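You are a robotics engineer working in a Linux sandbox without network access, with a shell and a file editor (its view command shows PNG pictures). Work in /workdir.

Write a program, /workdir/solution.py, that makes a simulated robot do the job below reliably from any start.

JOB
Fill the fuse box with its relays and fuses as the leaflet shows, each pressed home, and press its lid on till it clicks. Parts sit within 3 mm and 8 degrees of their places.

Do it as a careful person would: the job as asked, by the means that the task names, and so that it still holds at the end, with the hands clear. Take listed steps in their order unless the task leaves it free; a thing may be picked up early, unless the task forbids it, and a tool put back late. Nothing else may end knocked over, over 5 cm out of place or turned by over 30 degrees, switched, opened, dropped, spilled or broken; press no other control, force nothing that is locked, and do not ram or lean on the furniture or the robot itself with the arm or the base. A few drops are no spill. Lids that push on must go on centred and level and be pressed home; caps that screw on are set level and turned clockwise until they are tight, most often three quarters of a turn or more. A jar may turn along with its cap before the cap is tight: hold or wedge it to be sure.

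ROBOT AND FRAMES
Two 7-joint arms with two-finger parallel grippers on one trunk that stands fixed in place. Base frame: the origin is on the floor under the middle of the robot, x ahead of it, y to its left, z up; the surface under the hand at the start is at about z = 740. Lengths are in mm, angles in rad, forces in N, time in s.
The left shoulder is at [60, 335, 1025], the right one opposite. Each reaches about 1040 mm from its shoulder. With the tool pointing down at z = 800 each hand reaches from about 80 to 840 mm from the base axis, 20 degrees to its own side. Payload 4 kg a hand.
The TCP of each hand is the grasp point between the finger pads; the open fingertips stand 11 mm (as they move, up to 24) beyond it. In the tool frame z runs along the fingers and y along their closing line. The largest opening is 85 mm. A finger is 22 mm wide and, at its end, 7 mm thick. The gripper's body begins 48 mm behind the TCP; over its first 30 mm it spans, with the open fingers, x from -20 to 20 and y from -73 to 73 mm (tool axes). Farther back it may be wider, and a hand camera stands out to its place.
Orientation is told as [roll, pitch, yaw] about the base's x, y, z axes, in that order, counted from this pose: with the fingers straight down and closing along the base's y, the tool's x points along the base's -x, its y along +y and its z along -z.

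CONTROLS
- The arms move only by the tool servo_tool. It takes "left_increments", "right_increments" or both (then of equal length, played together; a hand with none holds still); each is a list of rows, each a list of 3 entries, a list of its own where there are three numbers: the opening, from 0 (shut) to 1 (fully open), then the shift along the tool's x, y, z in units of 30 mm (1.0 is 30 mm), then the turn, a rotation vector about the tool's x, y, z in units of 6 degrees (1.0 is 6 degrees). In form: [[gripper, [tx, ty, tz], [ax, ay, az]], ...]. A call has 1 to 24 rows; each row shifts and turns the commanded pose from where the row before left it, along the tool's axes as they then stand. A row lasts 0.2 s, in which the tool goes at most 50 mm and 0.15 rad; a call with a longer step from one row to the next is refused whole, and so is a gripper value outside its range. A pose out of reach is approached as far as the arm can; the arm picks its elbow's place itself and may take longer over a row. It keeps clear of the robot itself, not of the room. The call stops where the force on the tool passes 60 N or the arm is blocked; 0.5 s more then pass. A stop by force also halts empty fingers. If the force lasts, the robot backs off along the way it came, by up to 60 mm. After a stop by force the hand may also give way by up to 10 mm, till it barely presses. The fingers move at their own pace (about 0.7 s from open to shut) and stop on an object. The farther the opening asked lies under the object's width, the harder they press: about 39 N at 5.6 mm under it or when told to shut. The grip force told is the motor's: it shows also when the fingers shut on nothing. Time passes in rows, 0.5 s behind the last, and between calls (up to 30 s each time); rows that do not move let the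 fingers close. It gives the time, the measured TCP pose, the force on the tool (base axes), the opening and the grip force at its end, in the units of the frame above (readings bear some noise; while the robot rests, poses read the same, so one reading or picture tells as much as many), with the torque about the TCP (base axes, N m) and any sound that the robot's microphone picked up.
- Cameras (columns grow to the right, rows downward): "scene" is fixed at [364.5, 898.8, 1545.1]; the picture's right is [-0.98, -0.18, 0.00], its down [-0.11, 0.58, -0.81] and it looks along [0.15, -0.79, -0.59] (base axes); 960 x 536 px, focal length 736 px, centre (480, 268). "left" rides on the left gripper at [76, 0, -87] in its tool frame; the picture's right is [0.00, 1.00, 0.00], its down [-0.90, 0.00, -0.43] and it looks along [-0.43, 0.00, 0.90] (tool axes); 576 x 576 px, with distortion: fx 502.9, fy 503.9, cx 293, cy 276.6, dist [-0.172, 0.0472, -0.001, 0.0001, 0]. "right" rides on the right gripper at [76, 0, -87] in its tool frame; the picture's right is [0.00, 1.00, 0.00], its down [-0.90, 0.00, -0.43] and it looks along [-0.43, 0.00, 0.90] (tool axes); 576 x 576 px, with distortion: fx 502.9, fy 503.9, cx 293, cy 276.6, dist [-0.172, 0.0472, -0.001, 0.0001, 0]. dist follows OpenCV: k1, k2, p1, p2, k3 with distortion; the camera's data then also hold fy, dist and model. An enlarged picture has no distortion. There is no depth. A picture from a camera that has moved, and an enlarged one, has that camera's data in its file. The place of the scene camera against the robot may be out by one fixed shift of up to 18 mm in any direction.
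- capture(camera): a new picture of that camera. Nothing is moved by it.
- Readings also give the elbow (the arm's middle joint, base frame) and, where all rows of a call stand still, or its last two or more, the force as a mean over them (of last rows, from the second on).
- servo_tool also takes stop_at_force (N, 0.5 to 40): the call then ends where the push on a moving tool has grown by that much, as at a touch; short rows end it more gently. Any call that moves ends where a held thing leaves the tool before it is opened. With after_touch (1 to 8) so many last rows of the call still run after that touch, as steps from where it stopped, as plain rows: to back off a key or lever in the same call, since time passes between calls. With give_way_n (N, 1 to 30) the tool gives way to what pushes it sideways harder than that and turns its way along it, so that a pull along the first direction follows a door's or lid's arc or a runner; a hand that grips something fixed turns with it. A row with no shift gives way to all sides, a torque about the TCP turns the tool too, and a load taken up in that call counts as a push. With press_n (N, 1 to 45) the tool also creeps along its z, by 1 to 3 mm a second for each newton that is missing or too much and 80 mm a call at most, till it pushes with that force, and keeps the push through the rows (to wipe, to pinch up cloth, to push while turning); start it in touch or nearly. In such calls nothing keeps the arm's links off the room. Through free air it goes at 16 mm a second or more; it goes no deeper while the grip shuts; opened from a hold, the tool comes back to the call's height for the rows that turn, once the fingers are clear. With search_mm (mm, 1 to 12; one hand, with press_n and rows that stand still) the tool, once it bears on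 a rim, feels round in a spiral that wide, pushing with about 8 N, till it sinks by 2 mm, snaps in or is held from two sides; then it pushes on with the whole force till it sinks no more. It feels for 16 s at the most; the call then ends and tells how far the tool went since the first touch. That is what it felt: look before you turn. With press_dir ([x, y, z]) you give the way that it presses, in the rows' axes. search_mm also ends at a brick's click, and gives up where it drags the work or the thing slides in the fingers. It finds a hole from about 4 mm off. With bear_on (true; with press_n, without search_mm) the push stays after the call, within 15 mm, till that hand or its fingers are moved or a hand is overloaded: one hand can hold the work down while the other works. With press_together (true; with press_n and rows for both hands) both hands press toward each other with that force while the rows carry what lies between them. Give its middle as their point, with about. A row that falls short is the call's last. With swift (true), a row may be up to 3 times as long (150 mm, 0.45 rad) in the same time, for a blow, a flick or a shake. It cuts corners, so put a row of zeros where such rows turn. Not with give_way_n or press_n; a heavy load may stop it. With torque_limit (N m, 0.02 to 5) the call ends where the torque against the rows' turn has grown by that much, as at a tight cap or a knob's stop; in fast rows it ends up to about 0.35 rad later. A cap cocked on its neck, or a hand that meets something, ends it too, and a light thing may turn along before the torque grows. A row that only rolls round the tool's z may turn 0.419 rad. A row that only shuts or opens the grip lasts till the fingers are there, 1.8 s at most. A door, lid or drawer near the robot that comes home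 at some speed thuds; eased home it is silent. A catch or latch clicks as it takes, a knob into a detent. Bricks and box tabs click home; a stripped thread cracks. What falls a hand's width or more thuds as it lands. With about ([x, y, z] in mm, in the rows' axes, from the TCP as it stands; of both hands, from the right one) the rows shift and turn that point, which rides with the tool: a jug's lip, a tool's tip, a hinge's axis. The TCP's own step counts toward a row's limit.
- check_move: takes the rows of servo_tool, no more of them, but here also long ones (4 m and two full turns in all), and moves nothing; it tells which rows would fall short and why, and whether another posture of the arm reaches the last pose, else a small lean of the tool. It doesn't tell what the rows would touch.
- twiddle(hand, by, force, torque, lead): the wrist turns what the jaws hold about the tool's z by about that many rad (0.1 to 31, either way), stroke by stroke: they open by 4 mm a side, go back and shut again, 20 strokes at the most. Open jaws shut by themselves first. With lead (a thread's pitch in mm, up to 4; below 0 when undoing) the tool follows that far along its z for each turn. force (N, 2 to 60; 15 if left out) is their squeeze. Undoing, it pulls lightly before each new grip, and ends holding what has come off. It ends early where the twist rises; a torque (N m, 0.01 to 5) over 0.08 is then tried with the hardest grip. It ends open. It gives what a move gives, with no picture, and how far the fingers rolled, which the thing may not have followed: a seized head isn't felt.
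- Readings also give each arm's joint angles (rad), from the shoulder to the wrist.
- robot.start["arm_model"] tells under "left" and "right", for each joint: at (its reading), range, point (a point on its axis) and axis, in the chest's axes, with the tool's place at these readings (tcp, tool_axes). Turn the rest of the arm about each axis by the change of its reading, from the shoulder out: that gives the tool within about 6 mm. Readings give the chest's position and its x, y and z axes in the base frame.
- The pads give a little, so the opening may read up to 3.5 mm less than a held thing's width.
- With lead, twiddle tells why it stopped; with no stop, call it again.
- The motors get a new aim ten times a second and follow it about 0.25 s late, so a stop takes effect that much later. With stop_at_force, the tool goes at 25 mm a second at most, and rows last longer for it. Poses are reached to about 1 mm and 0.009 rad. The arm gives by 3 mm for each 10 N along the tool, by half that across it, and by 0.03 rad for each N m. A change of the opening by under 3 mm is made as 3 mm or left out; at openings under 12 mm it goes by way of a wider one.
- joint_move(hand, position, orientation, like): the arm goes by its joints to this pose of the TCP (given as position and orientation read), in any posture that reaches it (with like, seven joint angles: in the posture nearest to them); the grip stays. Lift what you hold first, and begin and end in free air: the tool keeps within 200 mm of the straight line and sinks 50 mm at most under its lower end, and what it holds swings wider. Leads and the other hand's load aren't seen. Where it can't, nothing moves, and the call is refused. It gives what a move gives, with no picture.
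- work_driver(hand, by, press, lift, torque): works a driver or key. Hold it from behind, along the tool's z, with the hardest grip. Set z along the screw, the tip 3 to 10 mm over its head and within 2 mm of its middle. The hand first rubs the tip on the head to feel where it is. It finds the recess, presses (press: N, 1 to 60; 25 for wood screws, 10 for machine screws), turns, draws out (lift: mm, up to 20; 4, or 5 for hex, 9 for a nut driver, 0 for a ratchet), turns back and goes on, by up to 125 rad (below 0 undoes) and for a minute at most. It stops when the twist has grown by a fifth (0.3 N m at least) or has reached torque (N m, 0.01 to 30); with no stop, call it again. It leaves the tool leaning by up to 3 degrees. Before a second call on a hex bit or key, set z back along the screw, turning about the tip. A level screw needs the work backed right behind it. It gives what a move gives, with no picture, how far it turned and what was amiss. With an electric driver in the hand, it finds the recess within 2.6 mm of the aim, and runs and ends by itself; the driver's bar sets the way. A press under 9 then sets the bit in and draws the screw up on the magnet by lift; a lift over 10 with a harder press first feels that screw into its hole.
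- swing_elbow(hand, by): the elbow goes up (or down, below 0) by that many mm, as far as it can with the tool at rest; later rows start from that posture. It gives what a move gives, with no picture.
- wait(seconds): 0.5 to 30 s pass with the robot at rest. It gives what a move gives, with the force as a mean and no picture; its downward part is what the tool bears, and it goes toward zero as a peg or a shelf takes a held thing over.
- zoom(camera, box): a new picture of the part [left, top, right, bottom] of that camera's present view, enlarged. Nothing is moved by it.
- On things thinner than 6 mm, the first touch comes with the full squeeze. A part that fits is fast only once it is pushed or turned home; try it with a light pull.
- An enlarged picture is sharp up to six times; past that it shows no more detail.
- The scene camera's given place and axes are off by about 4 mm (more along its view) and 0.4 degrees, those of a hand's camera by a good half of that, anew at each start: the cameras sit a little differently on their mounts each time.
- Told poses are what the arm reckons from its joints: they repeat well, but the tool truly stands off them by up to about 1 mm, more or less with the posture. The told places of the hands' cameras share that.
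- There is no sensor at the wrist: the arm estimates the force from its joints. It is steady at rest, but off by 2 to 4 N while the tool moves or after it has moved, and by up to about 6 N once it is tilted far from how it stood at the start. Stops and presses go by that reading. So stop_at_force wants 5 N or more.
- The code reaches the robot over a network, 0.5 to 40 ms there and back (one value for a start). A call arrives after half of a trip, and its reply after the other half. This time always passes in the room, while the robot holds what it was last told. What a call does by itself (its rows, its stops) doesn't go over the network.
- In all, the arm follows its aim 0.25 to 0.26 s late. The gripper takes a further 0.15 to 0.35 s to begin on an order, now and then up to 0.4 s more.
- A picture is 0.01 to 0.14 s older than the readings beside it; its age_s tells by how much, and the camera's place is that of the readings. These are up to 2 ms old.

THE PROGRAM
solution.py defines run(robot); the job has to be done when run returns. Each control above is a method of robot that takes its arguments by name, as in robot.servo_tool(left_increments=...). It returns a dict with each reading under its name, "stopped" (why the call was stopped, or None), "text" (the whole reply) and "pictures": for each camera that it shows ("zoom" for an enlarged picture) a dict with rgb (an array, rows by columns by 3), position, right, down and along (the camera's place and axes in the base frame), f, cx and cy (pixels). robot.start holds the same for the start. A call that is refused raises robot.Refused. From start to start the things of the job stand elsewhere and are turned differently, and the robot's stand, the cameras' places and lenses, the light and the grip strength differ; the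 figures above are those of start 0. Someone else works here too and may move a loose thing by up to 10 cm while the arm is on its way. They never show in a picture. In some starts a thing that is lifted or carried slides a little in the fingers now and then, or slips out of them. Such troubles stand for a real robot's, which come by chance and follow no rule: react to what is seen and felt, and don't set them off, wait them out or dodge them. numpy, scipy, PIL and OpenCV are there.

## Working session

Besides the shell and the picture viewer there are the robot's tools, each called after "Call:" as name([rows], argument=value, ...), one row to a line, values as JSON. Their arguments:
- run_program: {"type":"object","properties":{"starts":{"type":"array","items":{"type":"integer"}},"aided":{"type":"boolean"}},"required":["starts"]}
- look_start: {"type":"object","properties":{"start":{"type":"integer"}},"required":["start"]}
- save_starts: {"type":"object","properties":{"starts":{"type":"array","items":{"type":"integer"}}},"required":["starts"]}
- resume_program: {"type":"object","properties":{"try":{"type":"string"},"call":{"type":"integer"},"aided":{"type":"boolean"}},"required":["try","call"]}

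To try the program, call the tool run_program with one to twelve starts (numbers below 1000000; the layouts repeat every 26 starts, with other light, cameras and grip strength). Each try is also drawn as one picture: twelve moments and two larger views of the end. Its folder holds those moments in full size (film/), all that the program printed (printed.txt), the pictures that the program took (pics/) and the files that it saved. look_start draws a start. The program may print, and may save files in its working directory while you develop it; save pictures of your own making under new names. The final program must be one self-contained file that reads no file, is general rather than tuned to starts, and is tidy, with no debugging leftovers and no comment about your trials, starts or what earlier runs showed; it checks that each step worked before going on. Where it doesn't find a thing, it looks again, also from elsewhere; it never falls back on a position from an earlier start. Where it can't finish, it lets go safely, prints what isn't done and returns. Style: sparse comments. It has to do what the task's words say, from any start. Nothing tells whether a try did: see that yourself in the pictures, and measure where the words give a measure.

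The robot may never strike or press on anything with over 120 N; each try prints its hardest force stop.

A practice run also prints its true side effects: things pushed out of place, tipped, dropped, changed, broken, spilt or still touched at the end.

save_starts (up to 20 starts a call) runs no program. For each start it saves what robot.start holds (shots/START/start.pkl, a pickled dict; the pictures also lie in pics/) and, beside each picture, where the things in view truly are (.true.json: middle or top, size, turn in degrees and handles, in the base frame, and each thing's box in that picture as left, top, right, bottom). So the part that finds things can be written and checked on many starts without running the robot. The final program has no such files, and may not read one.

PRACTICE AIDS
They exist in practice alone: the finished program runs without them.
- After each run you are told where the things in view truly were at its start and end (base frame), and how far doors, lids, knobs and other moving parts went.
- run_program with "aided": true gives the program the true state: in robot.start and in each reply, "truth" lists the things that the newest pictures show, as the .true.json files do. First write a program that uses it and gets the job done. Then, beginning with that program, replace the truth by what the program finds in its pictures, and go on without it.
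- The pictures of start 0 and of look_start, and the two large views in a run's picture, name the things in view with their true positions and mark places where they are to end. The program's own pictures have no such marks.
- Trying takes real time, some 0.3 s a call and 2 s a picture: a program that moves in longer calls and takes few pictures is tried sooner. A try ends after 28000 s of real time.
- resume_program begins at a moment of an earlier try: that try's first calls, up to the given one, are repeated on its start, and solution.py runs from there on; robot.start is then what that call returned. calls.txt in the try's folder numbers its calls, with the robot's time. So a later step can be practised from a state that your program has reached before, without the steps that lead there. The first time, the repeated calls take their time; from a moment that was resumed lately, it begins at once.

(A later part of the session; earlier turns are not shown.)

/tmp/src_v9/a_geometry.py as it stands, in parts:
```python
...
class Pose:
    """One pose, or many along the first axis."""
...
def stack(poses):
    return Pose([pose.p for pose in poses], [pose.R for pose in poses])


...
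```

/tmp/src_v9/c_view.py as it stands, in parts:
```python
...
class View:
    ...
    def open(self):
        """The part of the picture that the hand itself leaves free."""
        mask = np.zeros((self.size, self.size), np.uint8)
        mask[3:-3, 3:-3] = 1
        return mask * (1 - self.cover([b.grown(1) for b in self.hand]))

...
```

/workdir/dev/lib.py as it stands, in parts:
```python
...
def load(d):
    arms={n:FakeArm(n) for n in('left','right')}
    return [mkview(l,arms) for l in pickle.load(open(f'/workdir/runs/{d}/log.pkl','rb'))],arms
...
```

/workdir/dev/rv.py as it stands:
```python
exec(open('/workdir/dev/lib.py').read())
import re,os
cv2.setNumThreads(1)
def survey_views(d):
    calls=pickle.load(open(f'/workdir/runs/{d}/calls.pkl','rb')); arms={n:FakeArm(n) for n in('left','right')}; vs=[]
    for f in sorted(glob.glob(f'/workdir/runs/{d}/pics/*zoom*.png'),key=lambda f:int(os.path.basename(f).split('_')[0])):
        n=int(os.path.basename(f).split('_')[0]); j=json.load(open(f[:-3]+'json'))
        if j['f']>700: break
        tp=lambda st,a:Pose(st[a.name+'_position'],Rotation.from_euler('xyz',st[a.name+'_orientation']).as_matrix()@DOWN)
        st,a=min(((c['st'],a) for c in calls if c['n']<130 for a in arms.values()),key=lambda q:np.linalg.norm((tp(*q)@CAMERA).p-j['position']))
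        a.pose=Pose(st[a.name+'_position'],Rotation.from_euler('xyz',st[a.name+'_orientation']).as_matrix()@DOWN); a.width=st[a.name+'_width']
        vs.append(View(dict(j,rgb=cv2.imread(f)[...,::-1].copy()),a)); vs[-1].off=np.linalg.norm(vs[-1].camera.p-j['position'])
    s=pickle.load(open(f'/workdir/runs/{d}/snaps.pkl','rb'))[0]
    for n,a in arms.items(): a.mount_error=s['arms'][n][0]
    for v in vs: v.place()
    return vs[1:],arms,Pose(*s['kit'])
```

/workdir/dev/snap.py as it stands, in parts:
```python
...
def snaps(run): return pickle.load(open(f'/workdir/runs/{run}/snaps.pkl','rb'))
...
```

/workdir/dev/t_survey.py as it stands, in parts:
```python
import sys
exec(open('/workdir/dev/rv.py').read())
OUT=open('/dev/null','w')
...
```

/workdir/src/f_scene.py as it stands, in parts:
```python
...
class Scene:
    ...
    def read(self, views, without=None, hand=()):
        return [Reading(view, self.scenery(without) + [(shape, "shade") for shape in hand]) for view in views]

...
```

Call:
run_program(starts=[143,145,147,148,149,150,151,152,153,154,155,156])

```text
start 143: the program ran to its end; ended at 1561 s after 746 calls; force stops 0; side effects: none; picture: runs/050_start143/film.png
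truly, at the start (base frame, mm): black cube relay middle [761.0, -16.0, 762.0], turned 15.0 degrees; green cube relay middle [775.0, 216.0, 759.0], turned 28.0 degrees; black cube relay middle [713.0, 28.0, 772.0], turned -90.0 degrees; grey cube relay middle [713.0, 128.0, 772.0], turned -90.0 degrees; blue slim relay middle [805.0, -95.0, 748.0], turned 17.0 degrees; brown slim relay middle [769.0, 29.0, 754.0], turned 0.0 degrees; large orange fuse middle [560.0, -5.0, 752.0], turned 140.0 degrees; large red fuse middle [552.0, 197.0, 752.0], turned -42.0 degrees; large green fuse middle [390.0, 94.0, 744.0], turned -6.0 degrees; small red fuse middle [504.0, 202.0, 743.0], turned -108.0 degrees; small blue fuse middle [511.0, 93.0, 743.0], turned 41.0 degrees; small yellow fuse middle [518.0, -11.0, 743.0], turned -74.0 degrees; small white fuse middle [520.0, 40.0, 743.0], turned 5.0 degrees; small red fuse middle [529.0, -48.0, 743.0], turned -115.0 degrees; small purple fuse middle [650.0, 26.0, 768.0], turned -138.0 degrees; small blue fuse middle [557.0, 115.0, 751.0], turned -140.0 degrees
truly, at the end (base frame, mm): green cube relay middle [692.0, -118.0, 791.0], turned -89.0 degrees; grey cube relay middle [693.0, -206.0, 791.0], turned -90.0 degrees; blue slim relay middle [649.0, -64.0, 791.0], turned -90.0 degrees; large orange fuse middle [649.0, -100.0, 784.0], turned 90.0 degrees; large red fuse middle [649.0, -139.0, 784.0], turned 90.0 degrees; large green fuse middle [650.0, -179.0, 784.0], turned -90.0 degrees; small red fuse middle [610.0, -65.0, 784.0], turned 90.0 degrees; small blue fuse middle [611.0, -90.0, 784.0], turned -90.0 degrees; small yellow fuse middle [611.0, -115.0, 784.0], turned 90.0 degrees; small white fuse middle [610.0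, -140.0, 784.0], turned -90.0 degrees; small purple fuse middle [610.0, -190.0, 784.0], turned 90.0 degrees; small blue fuse middle [611.0, -215.0, 784.0], turned 90.0 degrees; fuse box lid middle [649.0, -140.0, 802.0], turned -90.0 degrees; return label middle [650.0, 610.0, 815.0], turned -90.0 degrees; label feeder middle [676.0, 610.0, 777.0], turned -90.0 degrees; open fuse box middle [655.0, -140.0, 766.0], turned -90.0 degrees

start 145: the program ran to its end; ended at 1991 s after 999 calls; force stops 0; side effects: none; picture: runs/050_start145/film.png
truly, at the start (base frame, mm): black cube relay middle [663.0, 128.0, 772.0], turned -90.0 degrees; green cube relay middle [681.0, 279.0, 758.0], turned 79.0 degrees; black cube relay middle [752.0, -36.0, 754.0], turned 115.0 degrees; grey cube relay middle [729.0, 211.0, 759.0], turned -15.0 degrees; blue slim relay middle [751.0, 132.0, 748.0], turned 31.0 degrees; brown slim relay middle [728.0, -107.0, 748.0], turned 74.0 degrees; large orange fuse middle [490.0, 191.0, 747.0], turned -90.0 degrees; large red fuse middle [505.0, 148.0, 752.0], turned 160.0 degrees; large green fuse middle [523.0, 36.0, 752.0], turned 11.0 degrees; small red fuse middle [562.0, 271.0, 747.0], turned 90.0 degrees; small blue fuse middle [448.0, 102.0, 743.0], turned -121.0 degrees; small yellow fuse middle [453.0, 160.0, 743.0], turned -36.0 degrees; small white fuse middle [477.0, -19.0, 743.0], turned 172.0 degrees; small red fuse middle [477.0, 45.0, 743.0], turned 173.0 degrees; small purple fuse middle [491.0, 248.0, 749.0], turned 180.0 degrees; small blue fuse middle [604.0, 277.0, 743.0], turned -147.0 degrees
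truly, at the end (base frame, mm): black cube relay middle [642.0, -112.0, 791.0], turned -90.0 degrees; green cube relay middle [642.0, -68.0, 791.0], turned -90.0 degrees; black cube relay middle [643.0, -24.0, 791.0], turned -91.0 degrees; grey cube relay middle [642.0, -156.0, 791.0], turned -90.0 degrees; blue slim relay middle [599.0, -14.0, 791.0], turned -90.0 degrees; large orange fuse middle [599.0, -49.0, 784.0], turned -90.0 degrees; large red fuse middle [599.0, -90.0, 784.0], turned 90.0 degrees; large green fuse middle [599.0, -129.0, 784.0], turned -90.0 degrees; small red fuse middle [559.0, -115.0, 784.0], turned 90.0 degrees; small blue fuse middle [560.0, -40.0, 784.0], turned -90.0 degrees; small yellow fuse middle [560.0, -65.0, 784.0], turned -90.0 degrees; small red fuse middle [560.0, -15.0, 784.0], turned 90.0 degrees; small purple fuse middle [560.0, -140.0, 784.0], turned 90.0 degrees; small blue fuse middle [560.0, -165.0, 784.0], turned -90.0 degrees; fuse box lid middle [599.0, -90.0, 802.0], turned -90.0 degrees; label feeder middle [626.0, 660.0, 777.0], turned -90.0 degrees

start 147: the program ran to its end; ended at 1592 s after 773 calls; force stops 0; side effects: none; picture: runs/050_start147/film.png
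truly, at the start (base frame, mm): black cube relay middle [663.0, 78.0, 772.0], turned -90.0 degrees; green cube relay middle [711.0, 190.0, 762.0], turned 26.0 degrees; black cube relay middle [716.0, 41.0, 762.0], turned -12.0 degrees; grey cube relay middle [703.0, 121.0, 762.0], turned -7.0 degrees; blue slim relay middle [722.0, -73.0, 754.0], turned 0.0 degrees; brown slim relay middle [731.0, 81.0, 748.0], turned 105.0 degrees; large orange fuse middle [495.0, 152.0, 752.0], turned 125.0 degrees; large red fuse middle [477.0, -34.0, 748.0], turned 142.0 degrees; large green fuse middle [498.0, 60.0, 752.0], turned 135.0 degrees; small red fuse middle [502.0, 94.0, 751.0], turned -126.0 degrees; small blue fuse middle [649.0, 240.0, 743.0], turned 144.0 degrees; small yellow fuse middle [576.0, -10.0, 751.0], turned 164.0 degrees; small white fuse middle [521.0, -8.0, 751.0], turned -168.0 degrees; small red fuse middle [513.0, -95.0, 751.0], turned 10.0 degrees; small purple fuse middle [513.0, 235.0, 743.0], turned -95.0 degrees; small blue fuse middle [470.0, 224.0, 743.0], turned 12.0 degrees
truly, at the end (base frame, mm): black cube relay middle [643.0, -74.0, 791.0], turned -90.0 degrees; green cube relay middle [643.0, -118.0, 791.0], turned -90.0 degrees; black cube relay middle [643.0, -163.0, 792.0], turned -89.0 degrees; grey cube relay middle [643.0, -206.0, 791.0], turned -90.0 degrees; brown slim relay middle [600.0, -216.0, 791.0], turned -90.0 degrees; large orange fuse middle [600.0, -99.0, 784.0], turned -90.0 degrees; large red fuse middle [600.0, -139.0, 784.0], turned -90.0 degrees; large green fuse middle [600.0, -179.0, 784.0], turned -90.0 degrees; small red fuse middle [561.0, -165.0, 784.0], turned 90.0 degrees; small blue fuse middle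 [560.0, -90.0, 784.0], turned 90.0 degrees; small yellow fuse middle [561.0, -115.0, 784.0], turned 90.0 degrees; small white fuse middle [561.0, -140.0, 784.0], turned -90.0 degrees; small red fuse middle [561.0, -65.0, 784.0], turned -90.0 degrees; small purple fuse middle [560.0, -190.0, 784.0], turned -90.0 degrees; small blue fuse middle [561.0, -215.0, 784.0], turned -90.0 degrees; fuse box lid middle [600.0, -140.0, 802.0], turned -90.0 degrees

start 148: the program ran to its end; ended at 1863 s after 906 calls; force stops 0; side effects: none; picture: runs/050_start148/film.png
truly, at the start (base frame, mm): black cube relay middle [807.0, 13.0, 754.0], turned -25.0 degrees; green cube relay middle [776.0, 80.0, 758.0], turned 0.0 degrees; black cube relay middle [791.0, -292.0, 754.0], turned 3.0 degrees; grey cube relay middle [713.0, 78.0, 772.0], turned -90.0 degrees; blue slim relay middle [761.0, 24.0, 756.0], turned 1.0 degrees; brown slim relay middle [758.0, -127.0, 756.0], turned -4.0 degrees; large orange fuse middle [554.0, 110.0, 752.0], turned 30.0 degrees; large red fuse middle [436.0, -67.0, 744.0], turned 136.0 degrees; large green fuse middle [484.0, 90.0, 744.0], turned 111.0 degrees; small red fuse middle [695.0, 181.0, 743.0], turned 142.0 degrees; small blue fuse middle [609.0, 185.0, 743.0], turned 109.0 degrees; small yellow fuse middle [521.0, 183.0, 743.0], turned -130.0 degrees; small white fuse middle [534.0, 157.0, 743.0], turned 94.0 degrees; small red fuse middle [554.0, 37.0, 751.0], turned -105.0 degrees; small purple fuse middle [521.0, -20.0, 743.0], turned -77.0 degrees; small blue fuse middle [567.0, 179.0, 743.0], turned -148.0 degrees
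truly, at the end (base frame, mm): green cube relay middle [693.0, -168.0, 791.0], turned -89.0 degrees; large orange fuse middle [650.0, -149.0, 784.0], turned 90.0 degrees; large green fuse middle [650.0, -229.0, 784.0], turned -90.0 degrees; small red fuse middle [610.0, -115.0, 784.0], turned 90.0 degrees; small blue fuse middle [611.0, -140.0, 784.0], turned 90.0 degrees; small yellow fuse middle [611.0, -165.0, 784.0], turned 90.0 degrees; small white fuse middle [611.0, -190.0, 784.0], turned 90.0 degrees; small red fuse middle [611.0, -215.0, 784.0], turned 90.0 degrees; small blue fuse middle [611.0, -265.0, 784.0], turned 90.0 degrees; fuse box lid middle [650.0, -190.0, 802.0], turned -90.0 degrees; return label middle [650.0, 560.0, 815.0], turned -90.0 degrees; label feeder middle [676.0, 560.0, 777.0], turned -90.0 degrees; open fuse box middle [656.0, -190.0, 766.0], turned -90.0 degrees; blue kit board middle [655.0, -190.0, 752.0], turned -90.0 degrees

start 149: the program ran to its end; ended at 1755 s after 834 calls; force stops 0; side effects: none; picture: runs/050_start149/film.png
truly, at the start (base frame, mm): black cube relay middle [735.0, 24.0, 758.0], turned -5.0 degrees; green cube relay middle [705.0, 180.0, 762.0], turned 4.0 degrees; black cube relay middle [649.0, -282.0, 762.0], turned 18.0 degrees; grey cube relay middle [663.0, 128.0, 772.0], turned -90.0 degrees; blue slim relay middle [707.0, 77.0, 756.0], turned -88.0 degrees; brown slim relay middle [742.0, -47.0, 748.0], turned -179.0 degrees; large orange fuse middle [394.0, 84.0, 744.0], turned 51.0 degrees; large red fuse middle [373.0, 201.0, 744.0], turned 178.0 degrees; large green fuse middle [481.0, 60.0, 748.0], turned -37.0 degrees; small red fuse middle [494.0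, -13.0, 751.0], turned -174.0 degrees; small blue fuse middle [604.0, 107.0, 757.0], turned 0.0 degrees; small yellow fuse middle [481.0, -81.0, 749.0], turned -39.0 degrees; small white fuse middle [397.0, 233.0, 743.0], turned -109.0 degrees; small red fuse middle [547.0, 20.0, 765.0], turned -90.0 degrees; small purple fuse middle [539.0, 244.0, 743.0], turned -87.0 degrees; small blue fuse middle [491.0, 160.0, 748.0], turned -180.0 degrees
truly, at the end (base frame, mm): grey cube relay middle [643.0, -205.0, 791.0], turned -90.0 degrees; blue slim relay middle [600.0, -63.0, 791.0], turned -90.0 degrees; large red fuse middle [600.0, -139.0, 784.0], turned 90.0 degrees; small blue fuse middle [561.0, -214.0, 784.0], turned -90.0 degrees; small white fuse middle [560.0, -139.0, 784.0], turned 90.0 degrees; small purple fuse middle [561.0, -189.0, 784.0], turned -90.0 degrees; small blue fuse middle [560.0, -89.0, 784.0], turned 90.0 degrees; fuse box lid middle [600.0, -139.0, 802.0], turned -90.0 degrees; return label middle [600.0, 610.0, 815.0], turned -90.0 degrees; label feeder middle [626.0, 610.0, 777.0], turned -90.0 degrees; open fuse box middle [606.0, -139.0, 766.0], turned -90.0 degrees; blue kit board middle [605.0, -140.0, 752.0], turned -90.0 degrees

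start 150: the program ran to its end; ended at 1782 s after 835 calls; force stops 0; side effects: none; picture: runs/050_start150/film.png
truly, at the start (base frame, mm): black cube relay middle [745.0, -281.0, 754.0], turned -9.0 degrees; green cube relay middle [663.0, 128.0, 772.0], turned -90.0 degrees; black cube relay middle [754.0, -44.0, 754.0], turned 141.0 degrees; grey cube relay middle [733.0, 106.0, 758.0], turned 0.0 degrees; blue slim relay middle [605.0, -24.0, 772.0], turned -90.0 degrees; brown slim relay middle [751.0, -130.0, 748.0], turned 9.0 degrees; large orange fuse middle [350.0, 49.0, 744.0], turned 43.0 degrees; large red fuse middle [496.0, -128.0, 752.0], turned 14.0 degrees; large green fuse middle [513.0, -62.0, 752.0], turned -17.0 degrees; small red fuse middle [512.0, 30.0, 751.0], turned 82.0 degrees; small blue fuse middle [495.0, 0.0, 751.0], turned 162.0 degrees; small yellow fuse middle [500.0, 61.0, 751.0], turned 139.0 degrees; small white fuse middle [470.0, 11.0, 743.0], turned 16.0 degrees; small red fuse middle [468.0, -50.0, 743.0], turned -154.0 degrees; small purple fuse middle [459.0, -119.0, 743.0], turned -85.0 degrees; small blue fuse middle [614.0, 178.0, 743.0], turned 5.0 degrees
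truly, at the end (base frame, mm): green cube relay middle [643.0, -167.0, 791.0], turned -90.0 degrees; black cube relay middle [643.0, -123.0, 791.0], turned -90.0 degrees; grey cube relay middle [643.0, -255.0, 791.0], turned -90.0 degrees; blue slim relay middle [600.0, -113.0, 791.0], turned -90.0 degrees; large orange fuse middle [600.0, -149.0, 784.0], turned -90.0 degrees; small red fuse middle [561.0, -214.0, 784.0], turned 90.0 degrees; small blue fuse middle [560.0, -264.0, 784.0], turned 90.0 degrees; small yellow fuse middle [561.0, -164.0, 784.0], turned -90.0 degrees; small white fuse middle [560.0, -189.0, 784.0], turned 90.0 degrees; small blue fuse middle [560.0, -139.0, 784.0], turned 90.0 degrees; fuse box lid middle [600.0, -189.0, 802.0], turned -90.0 degrees; label feeder middle [626.0, 560.0, 777.0], turned -90.0 degrees; open fuse box middle [606.0, -189.0, 766.0], turned -90.0 degrees; blue kit board middle [605.0, -190.0, 752.0], turned -90.0 degrees

start 151: the program ran to its end; ended at 2020 s after 968 calls; force stops 0; side effects: none; picture: runs/050_start151/film.png
truly, at the start (base frame, mm): black cube relay middle [804.0, -20.0, 754.0], turned 114.0 degrees; green cube relay middle [713.0, 228.0, 772.0], turned -90.0 degrees; black cube relay middle [792.0, 33.0, 754.0], turned -141.0 degrees; grey cube relay middle [768.0, 151.0, 762.0], turned 16.0 degrees; blue slim relay middle [652.0, 32.0, 756.0], turned -64.0 degrees; brown slim relay middle [778.0, -120.0, 751.0], turned 0.0 degrees; large orange fuse middle [552.0, 210.0, 752.0], turned 90.0 degrees; large red fuse middle [647.0, 279.0, 748.0], turned 131.0 degrees; large green fuse middle [550.0, 272.0, 750.0], turned 85.0 degrees; small red fuse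 middle [553.0, 154.0, 751.0], turned 75.0 degrees; small blue fuse middle [516.0, 40.0, 743.0], turned -59.0 degrees; small yellow fuse middle [509.0, 281.0, 743.0], turned -107.0 degrees; small white fuse middle [531.0, 114.0, 743.0], turned -102.0 degrees; small red fuse middle [534.0, -5.0, 745.0], turned 138.0 degrees; small purple fuse middle [605.0, 287.0, 743.0], turned 40.0 degrees; small blue fuse middle [555.0, 66.0, 751.0], turned 36.0 degrees
truly, at the end (base frame, mm): black cube relay middle [693.0, -111.0, 791.0], turned -90.0 degrees; green cube relay middle [693.0, -67.0, 791.0], turned -89.0 degrees; black cube relay middle [693.0, -23.0, 791.0], turned -90.0 degrees; grey cube relay middle [693.0, -155.0, 791.0], turned -91.0 degrees; blue slim relay middle [650.0, -13.0, 791.0], turned -90.0 degrees; large orange fuse middle [650.0, -49.0, 784.0], turned -90.0 degrees; large red fuse middle [650.0, -89.0, 784.0], turned -90.0 degrees; large green fuse middle [650.0, -129.0, 784.0], turned 90.0 degrees; small red fuse middle [611.0, -114.0, 784.0], turned -90.0 degrees; small blue fuse middle [611.0, -39.0, 784.0], turned 90.0 degrees; small yellow fuse middle [611.0, -64.0, 784.0], turned 90.0 degrees; small white fuse middle [611.0, -89.0, 784.0], turned -90.0 degrees; small red fuse middle [611.0, -14.0, 784.0], turned 90.0 degrees; small purple fuse middle [611.0, -139.0, 784.0], turned 90.0 degrees; small blue fuse middle [611.0, -164.0, 784.0], turned 90.0 degrees; fuse box lid middle [650.0, -89.0, 802.0], turned -90.0 degrees

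start 152: the program ran to its end; ended at 1729 s after 832 calls; force stops 0; side effects: none; picture: runs/050_start152/film.png
truly, at the start (base frame, mm): black cube relay middle [811.0, 34.0, 754.0], turned -10.0 degrees; green cube relay middle [734.0, 239.0, 754.0], turned 58.0 degrees; black cube relay middle [713.0, 28.0, 772.0], turned -90.0 degrees; grey cube relay middle [766.0, 181.0, 762.0], turned -7.0 degrees; blue slim relay middle [767.0, -78.0, 756.0], turned -2.0 degrees; brown slim relay middle [759.0, 72.0, 756.0], turned -17.0 degrees; large orange fuse middle [552.0, 50.0, 752.0], turned 15.0 degrees; large red fuse middle [587.0, -18.0, 752.0], turned -96.0 degrees; large green fuse middle [501.0, -33.0, 744.0], turned 8.0 degrees; small red fuse middle [650.0, 236.0, 743.0], turned 68.0 degrees; small blue fuse middle [525.0, 201.0, 743.0], turned -135.0 degrees; small yellow fuse middle [541.0, 120.0, 749.0], turned -180.0 degrees; small white fuse middle [528.0, 235.0, 743.0], turned -167.0 degrees; small red fuse middle [513.0, 165.0, 743.0], turned -40.0 degrees; small purple fuse middle [622.0, -16.0, 751.0], turned -177.0 degrees; small blue fuse middle [690.0, 222.0, 747.0], turned 74.0 degrees
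truly, at the end (base frame, mm): black cube relay middle [692.0, -73.0, 792.0], turned -90.0 degrees; green cube relay middle [692.0, -117.0, 791.0], turned -90.0 degrees; brown slim relay middle [650.0, -215.0, 791.0], turned -90.0 degrees; small red fuse middle [610.0, -65.0, 784.0], turned -90.0 degrees; small blue fuse middle [610.0, -215.0, 784.0], turned 90.0 degrees; small yellow fuse middle [611.0, -115.0, 784.0], turned -90.0 degrees; small white fuse middle [610.0, -140.0, 784.0], turned 90.0 degrees; small red fuse middle [610.0, -165.0, 784.0], turned 90.0 degrees; small blue fuse middle [610.0, -90.0, 784.0], turned 90.0 degrees; fuse box lid middle [649.0, -139.0, 802.0], turned -90.0 degrees; return label middle [650.0, 610.0, 815.0], turned -90.0 degrees; label feeder middle [676.0, 610.0, 777.0], turned -90.0 degrees; open fuse box middle [655.0, -139.0, 766.0], turned -90.0 degrees

start 153: the program ran to its end; ended at 1744 s after 829 calls; force stops 1, the hardest at 60 N; side effects: none; picture: runs/050_start153/film.png
truly, at the start (base frame, mm): black cube relay middle [749.0, -121.0, 754.0], turned 138.0 degrees; green cube relay middle [730.0, 69.0, 758.0], turned 8.0 degrees; black cube relay middle [736.0, 4.0, 756.0], turned 28.0 degrees; grey cube relay middle [735.0, 155.0, 754.0], turned -77.0 degrees; blue slim relay middle [667.0, -60.0, 756.0], turned 31.0 degrees; brown slim relay middle [725.0, -282.0, 752.0], turned 0.0 degrees; large orange fuse middle [499.0, -98.0, 752.0], turned 43.0 degrees; large red fuse middle [614.0, 186.0, 746.0], turned -23.0 degrees; large green fuse middle [476.0, 134.0, 748.0], turned 33.0 degrees; small red fuse middle [465.0, -53.0, 743.0], turned 73.0 degrees; small blue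 fuse middle [481.0, 63.0, 743.0], turned 54.0 degrees; small yellow fuse middle [473.0, 33.0, 743.0], turned -160.0 degrees; small white fuse middle [458.0, 173.0, 743.0], turned 146.0 degrees; small red fuse middle [507.0, 179.0, 743.0], turned 105.0 degrees; small purple fuse middle [451.0, -148.0, 743.0], turned 171.0 degrees; small blue fuse middle [507.0, 22.0, 751.0], turned 6.0 degrees
truly, at the end (base frame, mm): green cube relay middle [642.0, -168.0, 791.0], turned -90.0 degrees; black cube relay middle [643.0, -124.0, 791.0], turned -91.0 degrees; grey cube relay middle [643.0, -256.0, 791.0], turned -90.0 degrees; large orange fuse middle [600.0, -150.0, 784.0], turned -90.0 degrees; large red fuse middle [600.0, -190.0, 784.0], turned 90.0 degrees; large green fuse middle [600.0, -230.0, 784.0], turned 90.0 degrees; small red fuse middle [561.0, -115.0, 784.0], turned 90.0 degrees; small blue fuse middle [560.0, -140.0, 784.0], turned -90.0 degrees; small yellow fuse middle [561.0, -165.0, 784.0], turned 90.0 degrees; small white fuse middle [561.0, -190.0, 784.0], turned 90.0 degrees; small red fuse middle [561.0, -215.0, 784.0], turned 90.0 degrees; small blue fuse middle [561.0, -265.0, 784.0], turned -90.0 degrees; fuse box lid middle [600.0, -190.0, 802.0], turned -90.0 degrees; return label middle [600.0, 560.0, 815.0], turned -90.0 degrees; label feeder middle [626.0, 560.0, 777.0], turned -90.0 degrees; open fuse box middle [606.0, -190.0, 766.0], turned -90.0 degrees

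start 154: the program ran to its end; ended at 1727 s after 800 calls; force stops 0; side effects: none; picture: runs/050_start154/film.png
truly, at the start (base frame, mm): black cube relay middle [752.0, -105.0, 754.0], turned -147.0 degrees; green cube relay middle [663.0, 78.0, 772.0], turned -90.0 degrees; black cube relay middle [712.0, -292.0, 762.0], turned -1.0 degrees; grey cube relay middle [695.0, 139.0, 756.0], turned 115.0 degrees; blue slim relay middle [695.0, -380.0, 756.0], turned 104.0 degrees; brown slim relay middle [731.0, -176.0, 748.0], turned 54.0 degrees; large orange fuse middle [503.0, -62.0, 752.0], turned -117.0 degrees; large red fuse middle [492.0, -5.0, 751.0], turned -2.0 degrees; large green fuse middle [439.0, -160.0, 744.0], turned -25.0 degrees; small red fuse middle [498.0, 53.0, 751.0], turned -166.0 degrees; small blue fuse middle [484.0, 94.0, 743.0], turned 176.0 degrees; small yellow fuse middle [576.0, 128.0, 743.0], turned 100.0 degrees; small white fuse middle [469.0, -78.0, 743.0], turned 45.0 degrees; small red fuse middle [563.0, -112.0, 751.0], turned -128.0 degrees; small purple fuse middle [453.0, -14.0, 743.0], turned 180.0 degrees; small blue fuse middle [509.0, -135.0, 751.0], turned -25.0 degrees
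truly, at the end (base frame, mm): green cube relay middle [643.0, -218.0, 791.0], turned -90.0 degrees; grey cube relay middle [643.0, -305.0, 791.0], turned -91.0 degrees; brown slim relay middle [600.0, -316.0, 791.0], turned -90.0 degrees; large orange fuse middle [600.0, -199.0, 784.0], turned -90.0 degrees; large red fuse middle [600.0, -239.0, 784.0], turned 90.0 degrees; small red fuse middle [561.0, -265.0, 784.0], turned -90.0 degrees; small blue fuse middle [561.0, -190.0, 784.0], turned -90.0 degrees; small yellow fuse middle [560.0, -215.0, 784.0], turned 90.0 degrees; small white fuse middle [560.0, -240.0, 784.0], turned 90.0 degrees; small red fuse middle [561.0, -165.0, 784.0], turned -90.0 degrees; small purple fuse middle [561.0, -290.0, 784.0], turned 90.0 degrees; small blue fuse middle [561.0, -315.0, 784.0], turned -90.0 degrees; fuse box lid middle [600.0, -240.0, 802.0], turned -90.0 degrees; return label middle [600.0, 510.0, 815.0], turned -90.0 degrees; label feeder middle [626.0, 510.0, 777.0], turned -90.0 degrees; open fuse box middle [606.0, -240.0, 766.0], turned -90.0 degrees

start 155: the program ran to its end; ended at 2071 s after 980 calls; force stops 0; side effects: none; picture: runs/050_start155/film.png
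truly, at the start (base frame, mm): black cube relay middle [763.0, -1.0, 754.0], turned -72.0 degrees; green cube relay middle [708.0, 69.0, 762.0], turned 13.0 degrees; black cube relay middle [728.0, -152.0, 758.0], turned 0.0 degrees; grey cube relay middle [719.0, 120.0, 762.0], turned 5.0 degrees; blue slim relay middle [755.0, -94.0, 748.0], turned -5.0 degrees; brown slim relay middle [647.0, -63.0, 756.0], turned 0.0 degrees; large orange fuse middle [485.0, -75.0, 749.0], turned 151.0 degrees; large red fuse middle [411.0, 20.0, 744.0], turned -14.0 degrees; large green fuse middle [534.0, 177.0, 748.0], turned -9.0 degrees; small red fuse middle [508.0, 35.0, 751.0], turned 166.0 degrees; small blue fuse middle [479.0, 89.0, 743.0], turned 148.0 degrees; small yellow fuse middle [450.0, -99.0, 743.0], turned -55.0 degrees; small white fuse middle [483.0, 180.0, 743.0], turned 113.0 degrees; small red fuse middle [475.0, 129.0, 743.0], turned 60.0 degrees; small purple fuse middle [461.0, 8.0, 743.0], turned 59.0 degrees; small blue fuse middle [575.0, -58.0, 751.0], turned 8.0 degrees
truly, at the end (base frame, mm): green cube relay middle [643.0, -168.0, 791.0], turned -91.0 degrees; grey cube relay middle [642.0, -256.0, 791.0], turned -89.0 degrees; blue slim relay middle [599.0, -114.0, 791.0], turned -90.0 degrees; large red fuse middle [599.0, -190.0, 784.0], turned -90.0 degrees; large green fuse middle [599.0, -230.0, 784.0], turned -90.0 degrees; small red fuse middle [561.0, -215.0, 784.0], turned 90.0 degrees; small blue fuse middle [561.0, -140.0, 784.0], turned 90.0 degrees; small white fuse middle [561.0, -190.0, 784.0], turned -90.0 degrees; small red fuse middle [561.0, -115.0, 784.0], turned 90.0 degrees; small purple fuse middle [561.0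, -240.0, 784.0], turned -90.0 degrees; fuse box lid middle [599.0, -190.0, 802.0], turned -90.0 degrees; label feeder middle [626.0, 560.0, 777.0], turned -90.0 degrees; open fuse box middle [605.0, -190.0, 766.0], turned -90.0 degrees; red tape gun middle [539.0, 710.0, 769.0], turned 0.0 degrees; blue kit board middle [605.0, -190.0, 752.0], turned -90.0 degrees

start 156: the program ran to its end; ended at 1588 s after 762 calls; force stops 0; side effects: none; picture: runs/050_start156/film.png
truly, at the start (base frame, mm): black cube relay middle [742.0, -131.0, 754.0], turned 63.0 degrees; green cube relay middle [737.0, 131.0, 754.0], turned -18.0 degrees; black cube relay middle [717.0, -45.0, 762.0], turned 9.0 degrees; grey cube relay middle [663.0, 78.0, 772.0], turned -90.0 degrees; blue slim relay middle [738.0, -226.0, 748.0], turned 87.0 degrees; brown slim relay middle [711.0, 21.0, 756.0], turned 9.0 degrees; large orange fuse middle [604.0, 58.0, 765.0], turned -90.0 degrees; large red fuse middle [496.0, 154.0, 752.0], turned 34.0 degrees; large green fuse middle [600.0, 177.0, 749.0], turned 114.0 degrees; small red fuse middle [590.0, -59.0, 751.0], turned -79.0 degrees; small blue fuse middle [506.0, 93.0, 751.0], turned -137.0 degrees; small yellow fuse middle [519.0, -58.0, 751.0], turned -31.0 degrees; small white fuse middle [541.0, 187.0, 743.0], turned 141.0 degrees; small red fuse middle [482.0, -138.0, 743.0], turned -96.0 degrees; small purple fuse middle [450.0, -9.0, 743.0], turned 81.0 degrees; small blue fuse middle [486.0, -112.0, 746.0], turned 140.0 degrees
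truly, at the end (base frame, mm): green cube relay middle [643.0, -167.0, 791.0], turned -90.0 degrees; black cube relay middle [643.0, -212.0, 791.0], turned -91.0 degrees; grey cube relay middle [643.0, -256.0, 791.0], turned -90.0 degrees; large orange fuse middle [600.0, -149.0, 784.0], turned 90.0 degrees; large red fuse middle [600.0, -189.0, 784.0], turned 90.0 degrees; large green fuse middle [600.0, -229.0, 784.0], turned -90.0 degrees; small red fuse middle [561.0, -215.0, 784.0], turned -90.0 degrees; small blue fuse middle [561.0, -265.0, 784.0], turned 90.0 degrees; small white fuse middle [561.0, -190.0, 784.0], turned 90.0 degrees; small purple fuse middle [561.0, -240.0, 784.0], turned 90.0 degrees; fuse box lid middle [600.0, -190.0, 802.0], turned -90.0 degrees; label feeder middle [626.0, 560.0, 777.0], turned -90.0 degrees; open fuse box middle [606.0, -190.0, 766.0], turned -90.0 degrees; blue kit board middle [605.0, -190.0, 752.0], turned -90.0 degrees
```

```bash
cd /workdir; for d in runs/050_*; do echo "== $d $(cat $d/printed.txt | head -2 | cut -c1-100) slips $(grep -c 'has slipped' $d/debug.txt)"; grep -E "TROUBLE|BUG|travel stopped" $d/debug.txt | grep -v -E "slipped|left the tool" | cut -c1-130; done; python - <<'E'
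import pickle
for c in pickle.load(open('/workdir/runs/050_start153/calls.pkl','rb')):
    s=str(c['st'].get('stopped'))
    if '60' in s or 'passed' in s or 'blocked' in s: print(c['n'],c['st']['time'],s[:300],{k:v for k,v in c['k'].items() if 'incr' not in k})
E
```

```text
== runs/050_start143  slips 0
== runs/050_start145  slips 1
  TROUBLE the fingers did not close on the blue small fuse 1113.8 
  TROUBLE the fingers did not close on the yellow small fuse 1273.6 
  TROUBLE the purple small fuse does not come along 1584.3 
  TROUBLE the purple small fuse does not come along 1607.4 
  TROUBLE the fingers did not close on the purple small fuse 1699.6 
  TROUBLE the fingers did not close on the red small fuse 1854.2 
== runs/050_start147  slips 0
   travel stopped left None [ 486.9  -115.35  805.39] [451.5  55.3 889.2] [655.57  38.29  78.24   1.72] [0.175, 0.866, -1.087, 1.5
   travel stopped left None [ 486.9  -115.35  805.39] [451.7  55.5 889.5] [655.57  38.29  78.24   1.72] [0.173, 0.866, -1.089, 1.6
   travel stopped left None [ 486.9  -115.35  805.39] [476.  45. 900.] [655.57  38.29  78.24   1.72] [0.185, 0.92, -1.136, 1.494, 
  TROUBLE the left hand does not get there 1147.6 
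  TROUBLE the yellow small fuse does not come along 1300.2 
== runs/050_start148  slips 1
  TROUBLE the dark green cube relay is no longer where it was 138.3 
  TROUBLE the orange large fuse does not click 972.7 
== runs/050_start149  slips 0
== runs/050_start150  slips 0
  TROUBLE the black cube relay is no longer where it was 124.3 
  TROUBLE the fingers did not close on the white small fuse 1263.5 
== runs/050_start151  slips 3
  TROUBLE the black cube relay does not sit in the fingers as it should 283.9 
== runs/050_start152  slips 0
  TROUBLE the red small fuse is no longer where it was 950.8 
== runs/050_start153  slips 0
  TROUBLE the blue slim relay does not come along 641.1 
== runs/050_start154  slips 0
   travel stopped left None [445.69 -33.26 816.35] [418.7  30.1 887.4] [344.2  126.8   42.36  -2.5 ] [3.061, -1.002, 1.656, 2.41, 
   travel stopped left None [445.69 -33.26 816.35] [420.3  29.8 886.8] [344.2  126.8   42.36  -2.5 ] [3.058, -1.021, 1.644, 2.407,
== runs/050_start155  slips 3
  TROUBLE the fingers did not close on the blue small fuse 1816.8 
== runs/050_start156  slips 0
  TROUBLE the fingers did not close on the red small fuse 891.7 
603 1255.7 stopped in row 9 (right hand): the force on the tool passed its limit at 60 N (the readings are from after the stop); the commanded pose is now the measured one {'stop_at_force': 30}
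```

```bash
cd /workdir; awk '/^(red|blue|yellow|white|purple) small fuse/{p=($NF>1150 && $NF<1260)} p' runs/050_start153/debug.txt | grep -v "free " | cut -c1-200; python - <<'E'
import pickle,numpy as np
for c in pickle.load(open('/workdir/runs/050_start153/calls.pkl','rb')):
    if 599<=c['n']<=606: s=c['st']; print(c['n'],s['time'],s['right_position'],s['right_ft_force'],s['right_width'],s.get('heard'),str(s.get('stopped'))[:90])
E
echo; awk '/^[a-z].* t [0-9.]+$/{p=($NF>1050 && $NF<1150)} p' runs/050_start147/debug.txt | grep -v "free " | cut -c1-220 | head -20;  grep -B6 -A6 "travel stopped left None" runs/050_start154/debug.txt | cut -c1-220
```

```text
purple small fuse [ 454.46 -149.19  742.17] t 1258.6
   #35 study shift [-0.43  0.59  0.24] turn [ 0.02 -0.4   0.72] flip 0 match 0.72 lead 0.100
  pick left 3.3  w 19.1 bite 3.1 spare 5.5 tilt 0.0
   grasp off [-0.2  -0.16 -0.11] [ 0.08  0.3  -0.11] [ 0.58 -0.38 -0.71] F [-0.2, -1.0, 2.2] [-0.4, -0.4, 1.5] width 19.4 of 19.1 asked 17.0 grip 17.3 False
  costs [   6.  1019.2    2.3] doubt 0
   #36 held shift [0.52 0.9  0.37] turn [-0.33 -3.04  0.4 ] flip 179 match 0.85 lead 0.080
  hand over to right 2.6 w 5.1 bite 4.7 giver bite 3.6
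   grasp off [0.42 0.07 1.02] [ 0.12 -0.16 -0.58] [ 0.12 -0.16 -0.58] F [0.4, 1.6, -1.9] [0.2, 1.3, -2.0] width 5.3 of 5.1 asked 0 grip 25.3 False
  costs [6.  1.2 3.9] doubt 0
   box [ 0.93 -0.41  0.31] [-0.31  1.46 -0.06] 0.45
   over [  0.75  -0.14 -13.51] [ 2.29 -0.75 -3.  ] tilt 0.0 bite 4.1 grip 25.1
   touch 4.5 of 9.4 [1.5, 0.6, -2.3] False
   search -0.7 [0.0, -0.9, -0.8] [-0.77  0.06 -0.01] : it sank and bears again, or is held fro True 1340.1
599 1232.5 [562.0, -215.2, 826.2] [0.6, 1.7, 0.1] 5.3 None None
600 1235.2 [561.9, -215.4, 816.9] [2.6, -0.3, 0.4] 5.3 None stopped in row 11 (right hand): the force on the tool changed by as much as was asked; the
601 1252.4 [563.4, -218.4, 813.2] [0.5, 1.0, 9.3] 5.3 None None
602 1253.5 [562.9, -218.0, 813.1] [1.6, -2.6, 7.7] 5.3 None None
603 1255.7 [563.0, -215.9, 808.5] [0.6, 1.3, -1.1] 5.3 snap stopped in row 9 (right hand): the force on the tool passed its limit at 60 N (the reading
604 1256.8 [563.0, -215.2, 808.7] [-1.0, 2.1, 1.3] 12.9 None None
605 1258.6 [562.8, -216.0, 853.5] [-0.1, 1.9, -1.2] 12.9 None None
606 1268.0 [438.7, -340.3, 910.0] [-0.2, 1.3, -2.8] 12.9 None None

red small fuse [510.2  -95.37 750.56] t 1112.2
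   travel stopped left None [ 486.9  -115.35  805.39] [451.5  55.3 889.2] [655.57  38.29  78.24   1.72] [0.175, 0.866, -1.087, 1.597, 0.984, 1.382, -0.019]
   travel stopped left None [ 486.9  -115.35  805.39] [451.7  55.5 889.5] [655.57  38.29  78.24   1.72] [0.173, 0.866, -1.089, 1.6, 0.988, 1.379, -0.014]
   change posture left 0.0 [451.7  55.5 889.5] [ 486.9  -115.35  805.39] [ 10.  50. -62.  92.  57.  79.  -1.] [655.57  38.29  78.24   1.72]
     now 0.0 [449.9 400.1 970. ] [-41.  22. -42. 101.  16.  64. -96.]
   travel stopped left None [ 486.9  -115.35  805.39] [476.  45. 900.] [655.57  38.29  78.24   1.72] [0.185, 0.92, -1.136, 1.494, 1.04, 1.475, 0.11]
  TROUBLE the left hand does not get there 1147.6 
   #32 study shift [ 0.1   0.15 -0.07] turn [ 0.04 -0.1  -0.49] flip 0 match 0.69 lead 0.100
  pick left 6.6  w 19.1 bite 4.2 spare 5.5 tilt 0.0
   grasp off [-0.11 -0.36  0.49] [ 0.32  0.81 -0.11] [ 0.33  0.71 -0.11] F [-3.2, -0.5, 3.5] [-3.2, -0.3, 3.3] width 19.2 of 19.1 asked 16.1 grip 19.0 False
  costs [   6.  1011.5 1002. ] doubt 0
  put down [416.43  30.84 764.57] 75.0
   #33 study shift [-0.01 -0.32  0.52] turn [ 0.13 -0.3   1.12] flip 180 match 0.62 lead 0.100
  pick right 3.1  w 19.1 bite 3.1 spare 5.5 tilt 0.0
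   grasp off [ 0.15 -0.27  0.25] [ 0.36  0.61 -0.55] [ 0.4   0.7  -0.85] F [-0.3, -1.8, 1.4] [-0.6, -2.8, 3.7] width 19.2 of 19.1 asked 17.0 grip 18.5 False
  costs [   6.  1019.7    2. ] doubt 0
   #34 held shift [-1.34  0.69  0.33] turn [ 0.65 -2.78 -0.49] flip 180 match 0.76 lead 0.089
  hand over to left 2.0 w 5.1 bite 4.7 giver bite 2.0
   grasp off [-0.51 -0.1  -0.15] [-0.15 -0.33  0.08] [-0.15 -0.33  0.08] F [-1.2, 2.2, 1.9] [-1.5, 1.8, 1.9] width 5.2 of 5.1 asked 0 grip 36.6 False
  costs [6.  0.9 4. ] doubt 0
   box [0.87 0.15 0.19] [-0.23  1.32 -0.73] 0.26
   #18 own shift [1.   0.07 0.92] turn [-0.79 -1.6  -0.21] flip 0 match 0.80 lead 0.100
   over [ -0.28   0.15 -15.62] [ 2.47 -0.72 -1.54] tilt 2.0 bite 10.4 grip 29.6
   touch 5.4 of 11.0 [0.6, -0.1, 1.8] False
   push -0.6 [ 0.55 -0.14  0.01] [-0.3, -1.7, 0.3] True
orange large fuse [496.75 -59.02 752.41] t 664.3
   travel stopped left None [445.69 -33.26 816.35] [418.7  30.1 887.4] [344.2  126.8   42.36  -2.5 ] [3.061, -1.002, 1.656, 2.41, 1.948, 1.335, -2.012]
   travel stopped left None [445.69 -33.26 816.35] [420.3  29.8 886.8] [344.2  126.8   42.36  -2.5 ] [3.058, -1.021, 1.644, 2.407, 1.95, 1.354, -2.0]
   change posture left 0.0 [420.3  29.8 886.8] [445.69 -33.26 816.35] [ 175.  -58.   94.  138.  112.   78. -115.] [344.2  126.8   42.36  -2.5 ]
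     now 0.0 [450.  -33.5 970.5] [ 22.  22. -39. 118.  82.  31. -96.]
      free 0.71 flat 0.7 [0. 0.] askew 0.0 dz -0.3
   #19 study shift [ 0.49 -0.08 -0.1 ] turn [-0.53 -0.61  0.6 ] flip 0 match 0.70 lead 0.100
  pick left 2.0  w 29.0 bite 6.8 spare 3.5 tilt 0.0
   grasp off [0.14 0.37 0.13] [ 0.46 -0.13  0.5 ] [ 0.5  -0.26  0.5 ] F [-0.9, 0.8, 0.6] [-0.8, 0.4, 0.4] width 29.2 of 29.0 asked 0 grip 29.9 False
```

```bash
cd /workdir; cat > /tmp/lf.py <<'E'
exec(open('/workdir/dev/rv.py').read())
ims=[]
for d in sorted([x for x in os.listdir('/workdir/runs') if x[:3] in('045','050')],key=lambda d:int(d.split('start')[1])%26):
    s=pickle.load(open(f'/workdir/runs/{d}/snaps.pkl','rb'))[0]; L=Pose(*s['leaflet'])
    j=json.load(open(f'/workdir/runs/{d}/pics/000_scene.json')); im=cv2.imread(f'/workdir/runs/{d}/pics/000_scene.png')
    z,y=np.meshgrid(np.arange(297,140,-1.0),np.arange(5,-215,-1.0),indexing='ij'); P=L(np.stack([0*y,y,z],-1))-j['position']
    a=P@np.array(j['along']); u=j['f']*(P@np.array(j['right']))/a+j['cx']; v=j['f']*(P@np.array(j['down']))/a+j['cy']
    o=cv2.remap(im,u.astype(np.float32),v.astype(np.float32),cv2.INTER_CUBIC); cv2.putText(o,str(int(d.split('start')[1])%26),(2,150),0,.5,(0,0,255),1); ims.append(o)
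cv2.imwrite('/tmp/lf.jpg',np.vstack([np.hstack(ims[i:i+6]) for i in range(0,24,6)]))
E
python /tmp/lf.py
```

```text
(no output)
```

View /tmp/lf.jpg

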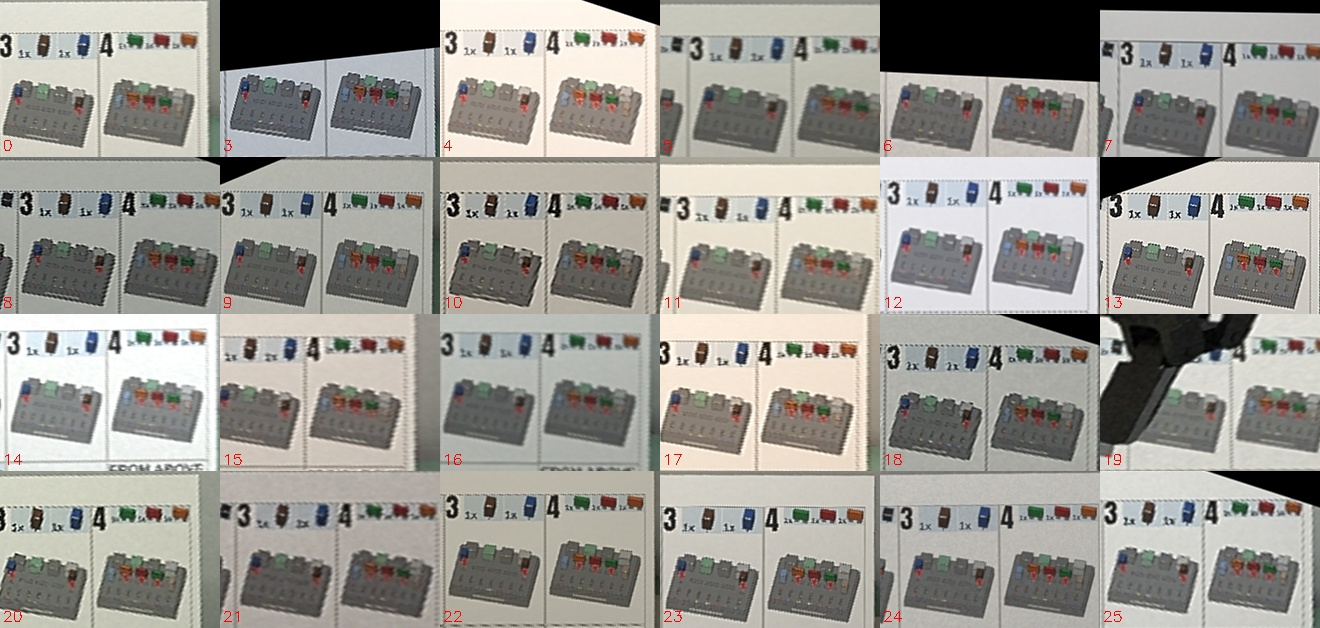

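```bash
cd /workdir; cp -r src /tmp/src_v10; cat dev/fin.py; python dev/fin.py; python dev/unused.py; python -m pyflakes solution.py; wc solution.py; grep -n -E "DEBUG|SHOW|open\(|pickle|print\(|import " solution.py; grep -n "#" solution.py | grep -v -- "-----" | cut -c1-170; awk 'length>135' solution.py | wc -l; sed -n 1,40p solution.py
```

```text
import glob,re,ast,subprocess
s=''.join(open(f).read() for f in sorted(glob.glob('/workdir/src/*.py')))
s=''.join(l for l in s.splitlines(True) if not re.match(r'\s*(if not arrived: )?(DEBUG|SHOW)\(',l))
for a,b in [("        before = arm.pose.p - final.p - depth * way\n",""),
 ('reached, force, stopped = arm.pose, arm.read("ft_force"), self.rig.state["stopped"]','reached = arm.pose'),
 ("        pose, match, lead = self.scene.refine(readings, part, part.pose, between_pads(arm.pose, part.pose, 0.6)","        pose, match, _ = self.scene.refine(readings, part, part.pose, between_pads(arm.pose, part.pose, 0.6)")]:
    assert s.count(a)==1,a
    s=s.replace(a,b)
assert 'DEBUG' not in s and 'SHOW' not in s
ast.parse(s); open('/workdir/solution.py','w').write(s)
print(len(s.splitlines()),'lines; longest',max(map(len,s.splitlines())))
print(subprocess.run('python -m pyflakes /workdir/solution.py',shell=True,capture_output=True,text=True))
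2051 lines; longest 144
CompletedProcess(args='python -m pyflakes /workdir/solution.py', returncode=1, stdout='', stderr='
python3.13: No module named pyflakes\n')
unused def run
unused global UNSURE
undefined set()
  2051  12871 106382 solution.py
2:import itertools
3:from contextlib import suppress
4:from dataclasses import dataclass, field
5:from functools import cache, cached_property, partial
7:import cv2
8:import numpy as np
9:from scipy import ndimage
10:from scipy.spatial.transform import Rotation
431:    def open(self):
2048:        print(f"Stopped: {trouble}.")
2051:        print("Not done:", ", ".join(undone))
357:        way = unit(0.3 * self.pose.R[:, 2] - Z)  # the arm gives more along the tool than across it
521:# Kit frame: the middle of the fuse box's top, x to the rear. Rectangles are given by middle and size.
703:# The leaflet's steps: kind, colour and place on the fuse box.
732:# Colour (the table's green is 1), the usual spread of its shading, the share in deep shade and the share in glare.
1484:# How well it is known how the part sits in the fingers.
1486:# Survey views: place in the kit's frame, azimuth, incline and distance.
1493:# To search: the middles of the table's stretches, and the azimuths, inclines and distances of the views of each.
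1520:    # ---- moving
1608:    # ---- looking
1729:    # ---- handling
3
"""Fills the fuse box with its relays and fuses and presses its lid on."""
import itertools
from contextlib import suppress
from dataclasses import dataclass, field
from functools import cache, cached_property, partial

import cv2
import numpy as np
from scipy import ndimage
from scipy.spatial.transform import Rotation

X, Y, Z = np.eye(3)


# ---------------------------------------------------------------- geometry

def unit(v):
    v = np.asarray(v, float)
    return v / np.maximum(np.linalg.norm(v, axis=-1, keepdims=True), 1e-12)


def turn(vector):
    return Rotation.from_rotvec(vector).as_matrix()


def spin(axis, degrees):
    return turn(np.multiply.outer(np.radians(degrees), axis))


def turn_of(R):
    return Rotation.from_matrix(R).as_rotvec()


def angle(a, b):
    return np.degrees(np.arccos(np.clip(np.sum(unit(a) * unit(b), -1), -1, 1)))


def swing(a, b):
    """The least rotation that takes direction a to direction b."""
    return turn(unit(np.cross(a, b)) * np.radians(angle(a, b))[..., None])
python3.13: No module named pyflakes
```

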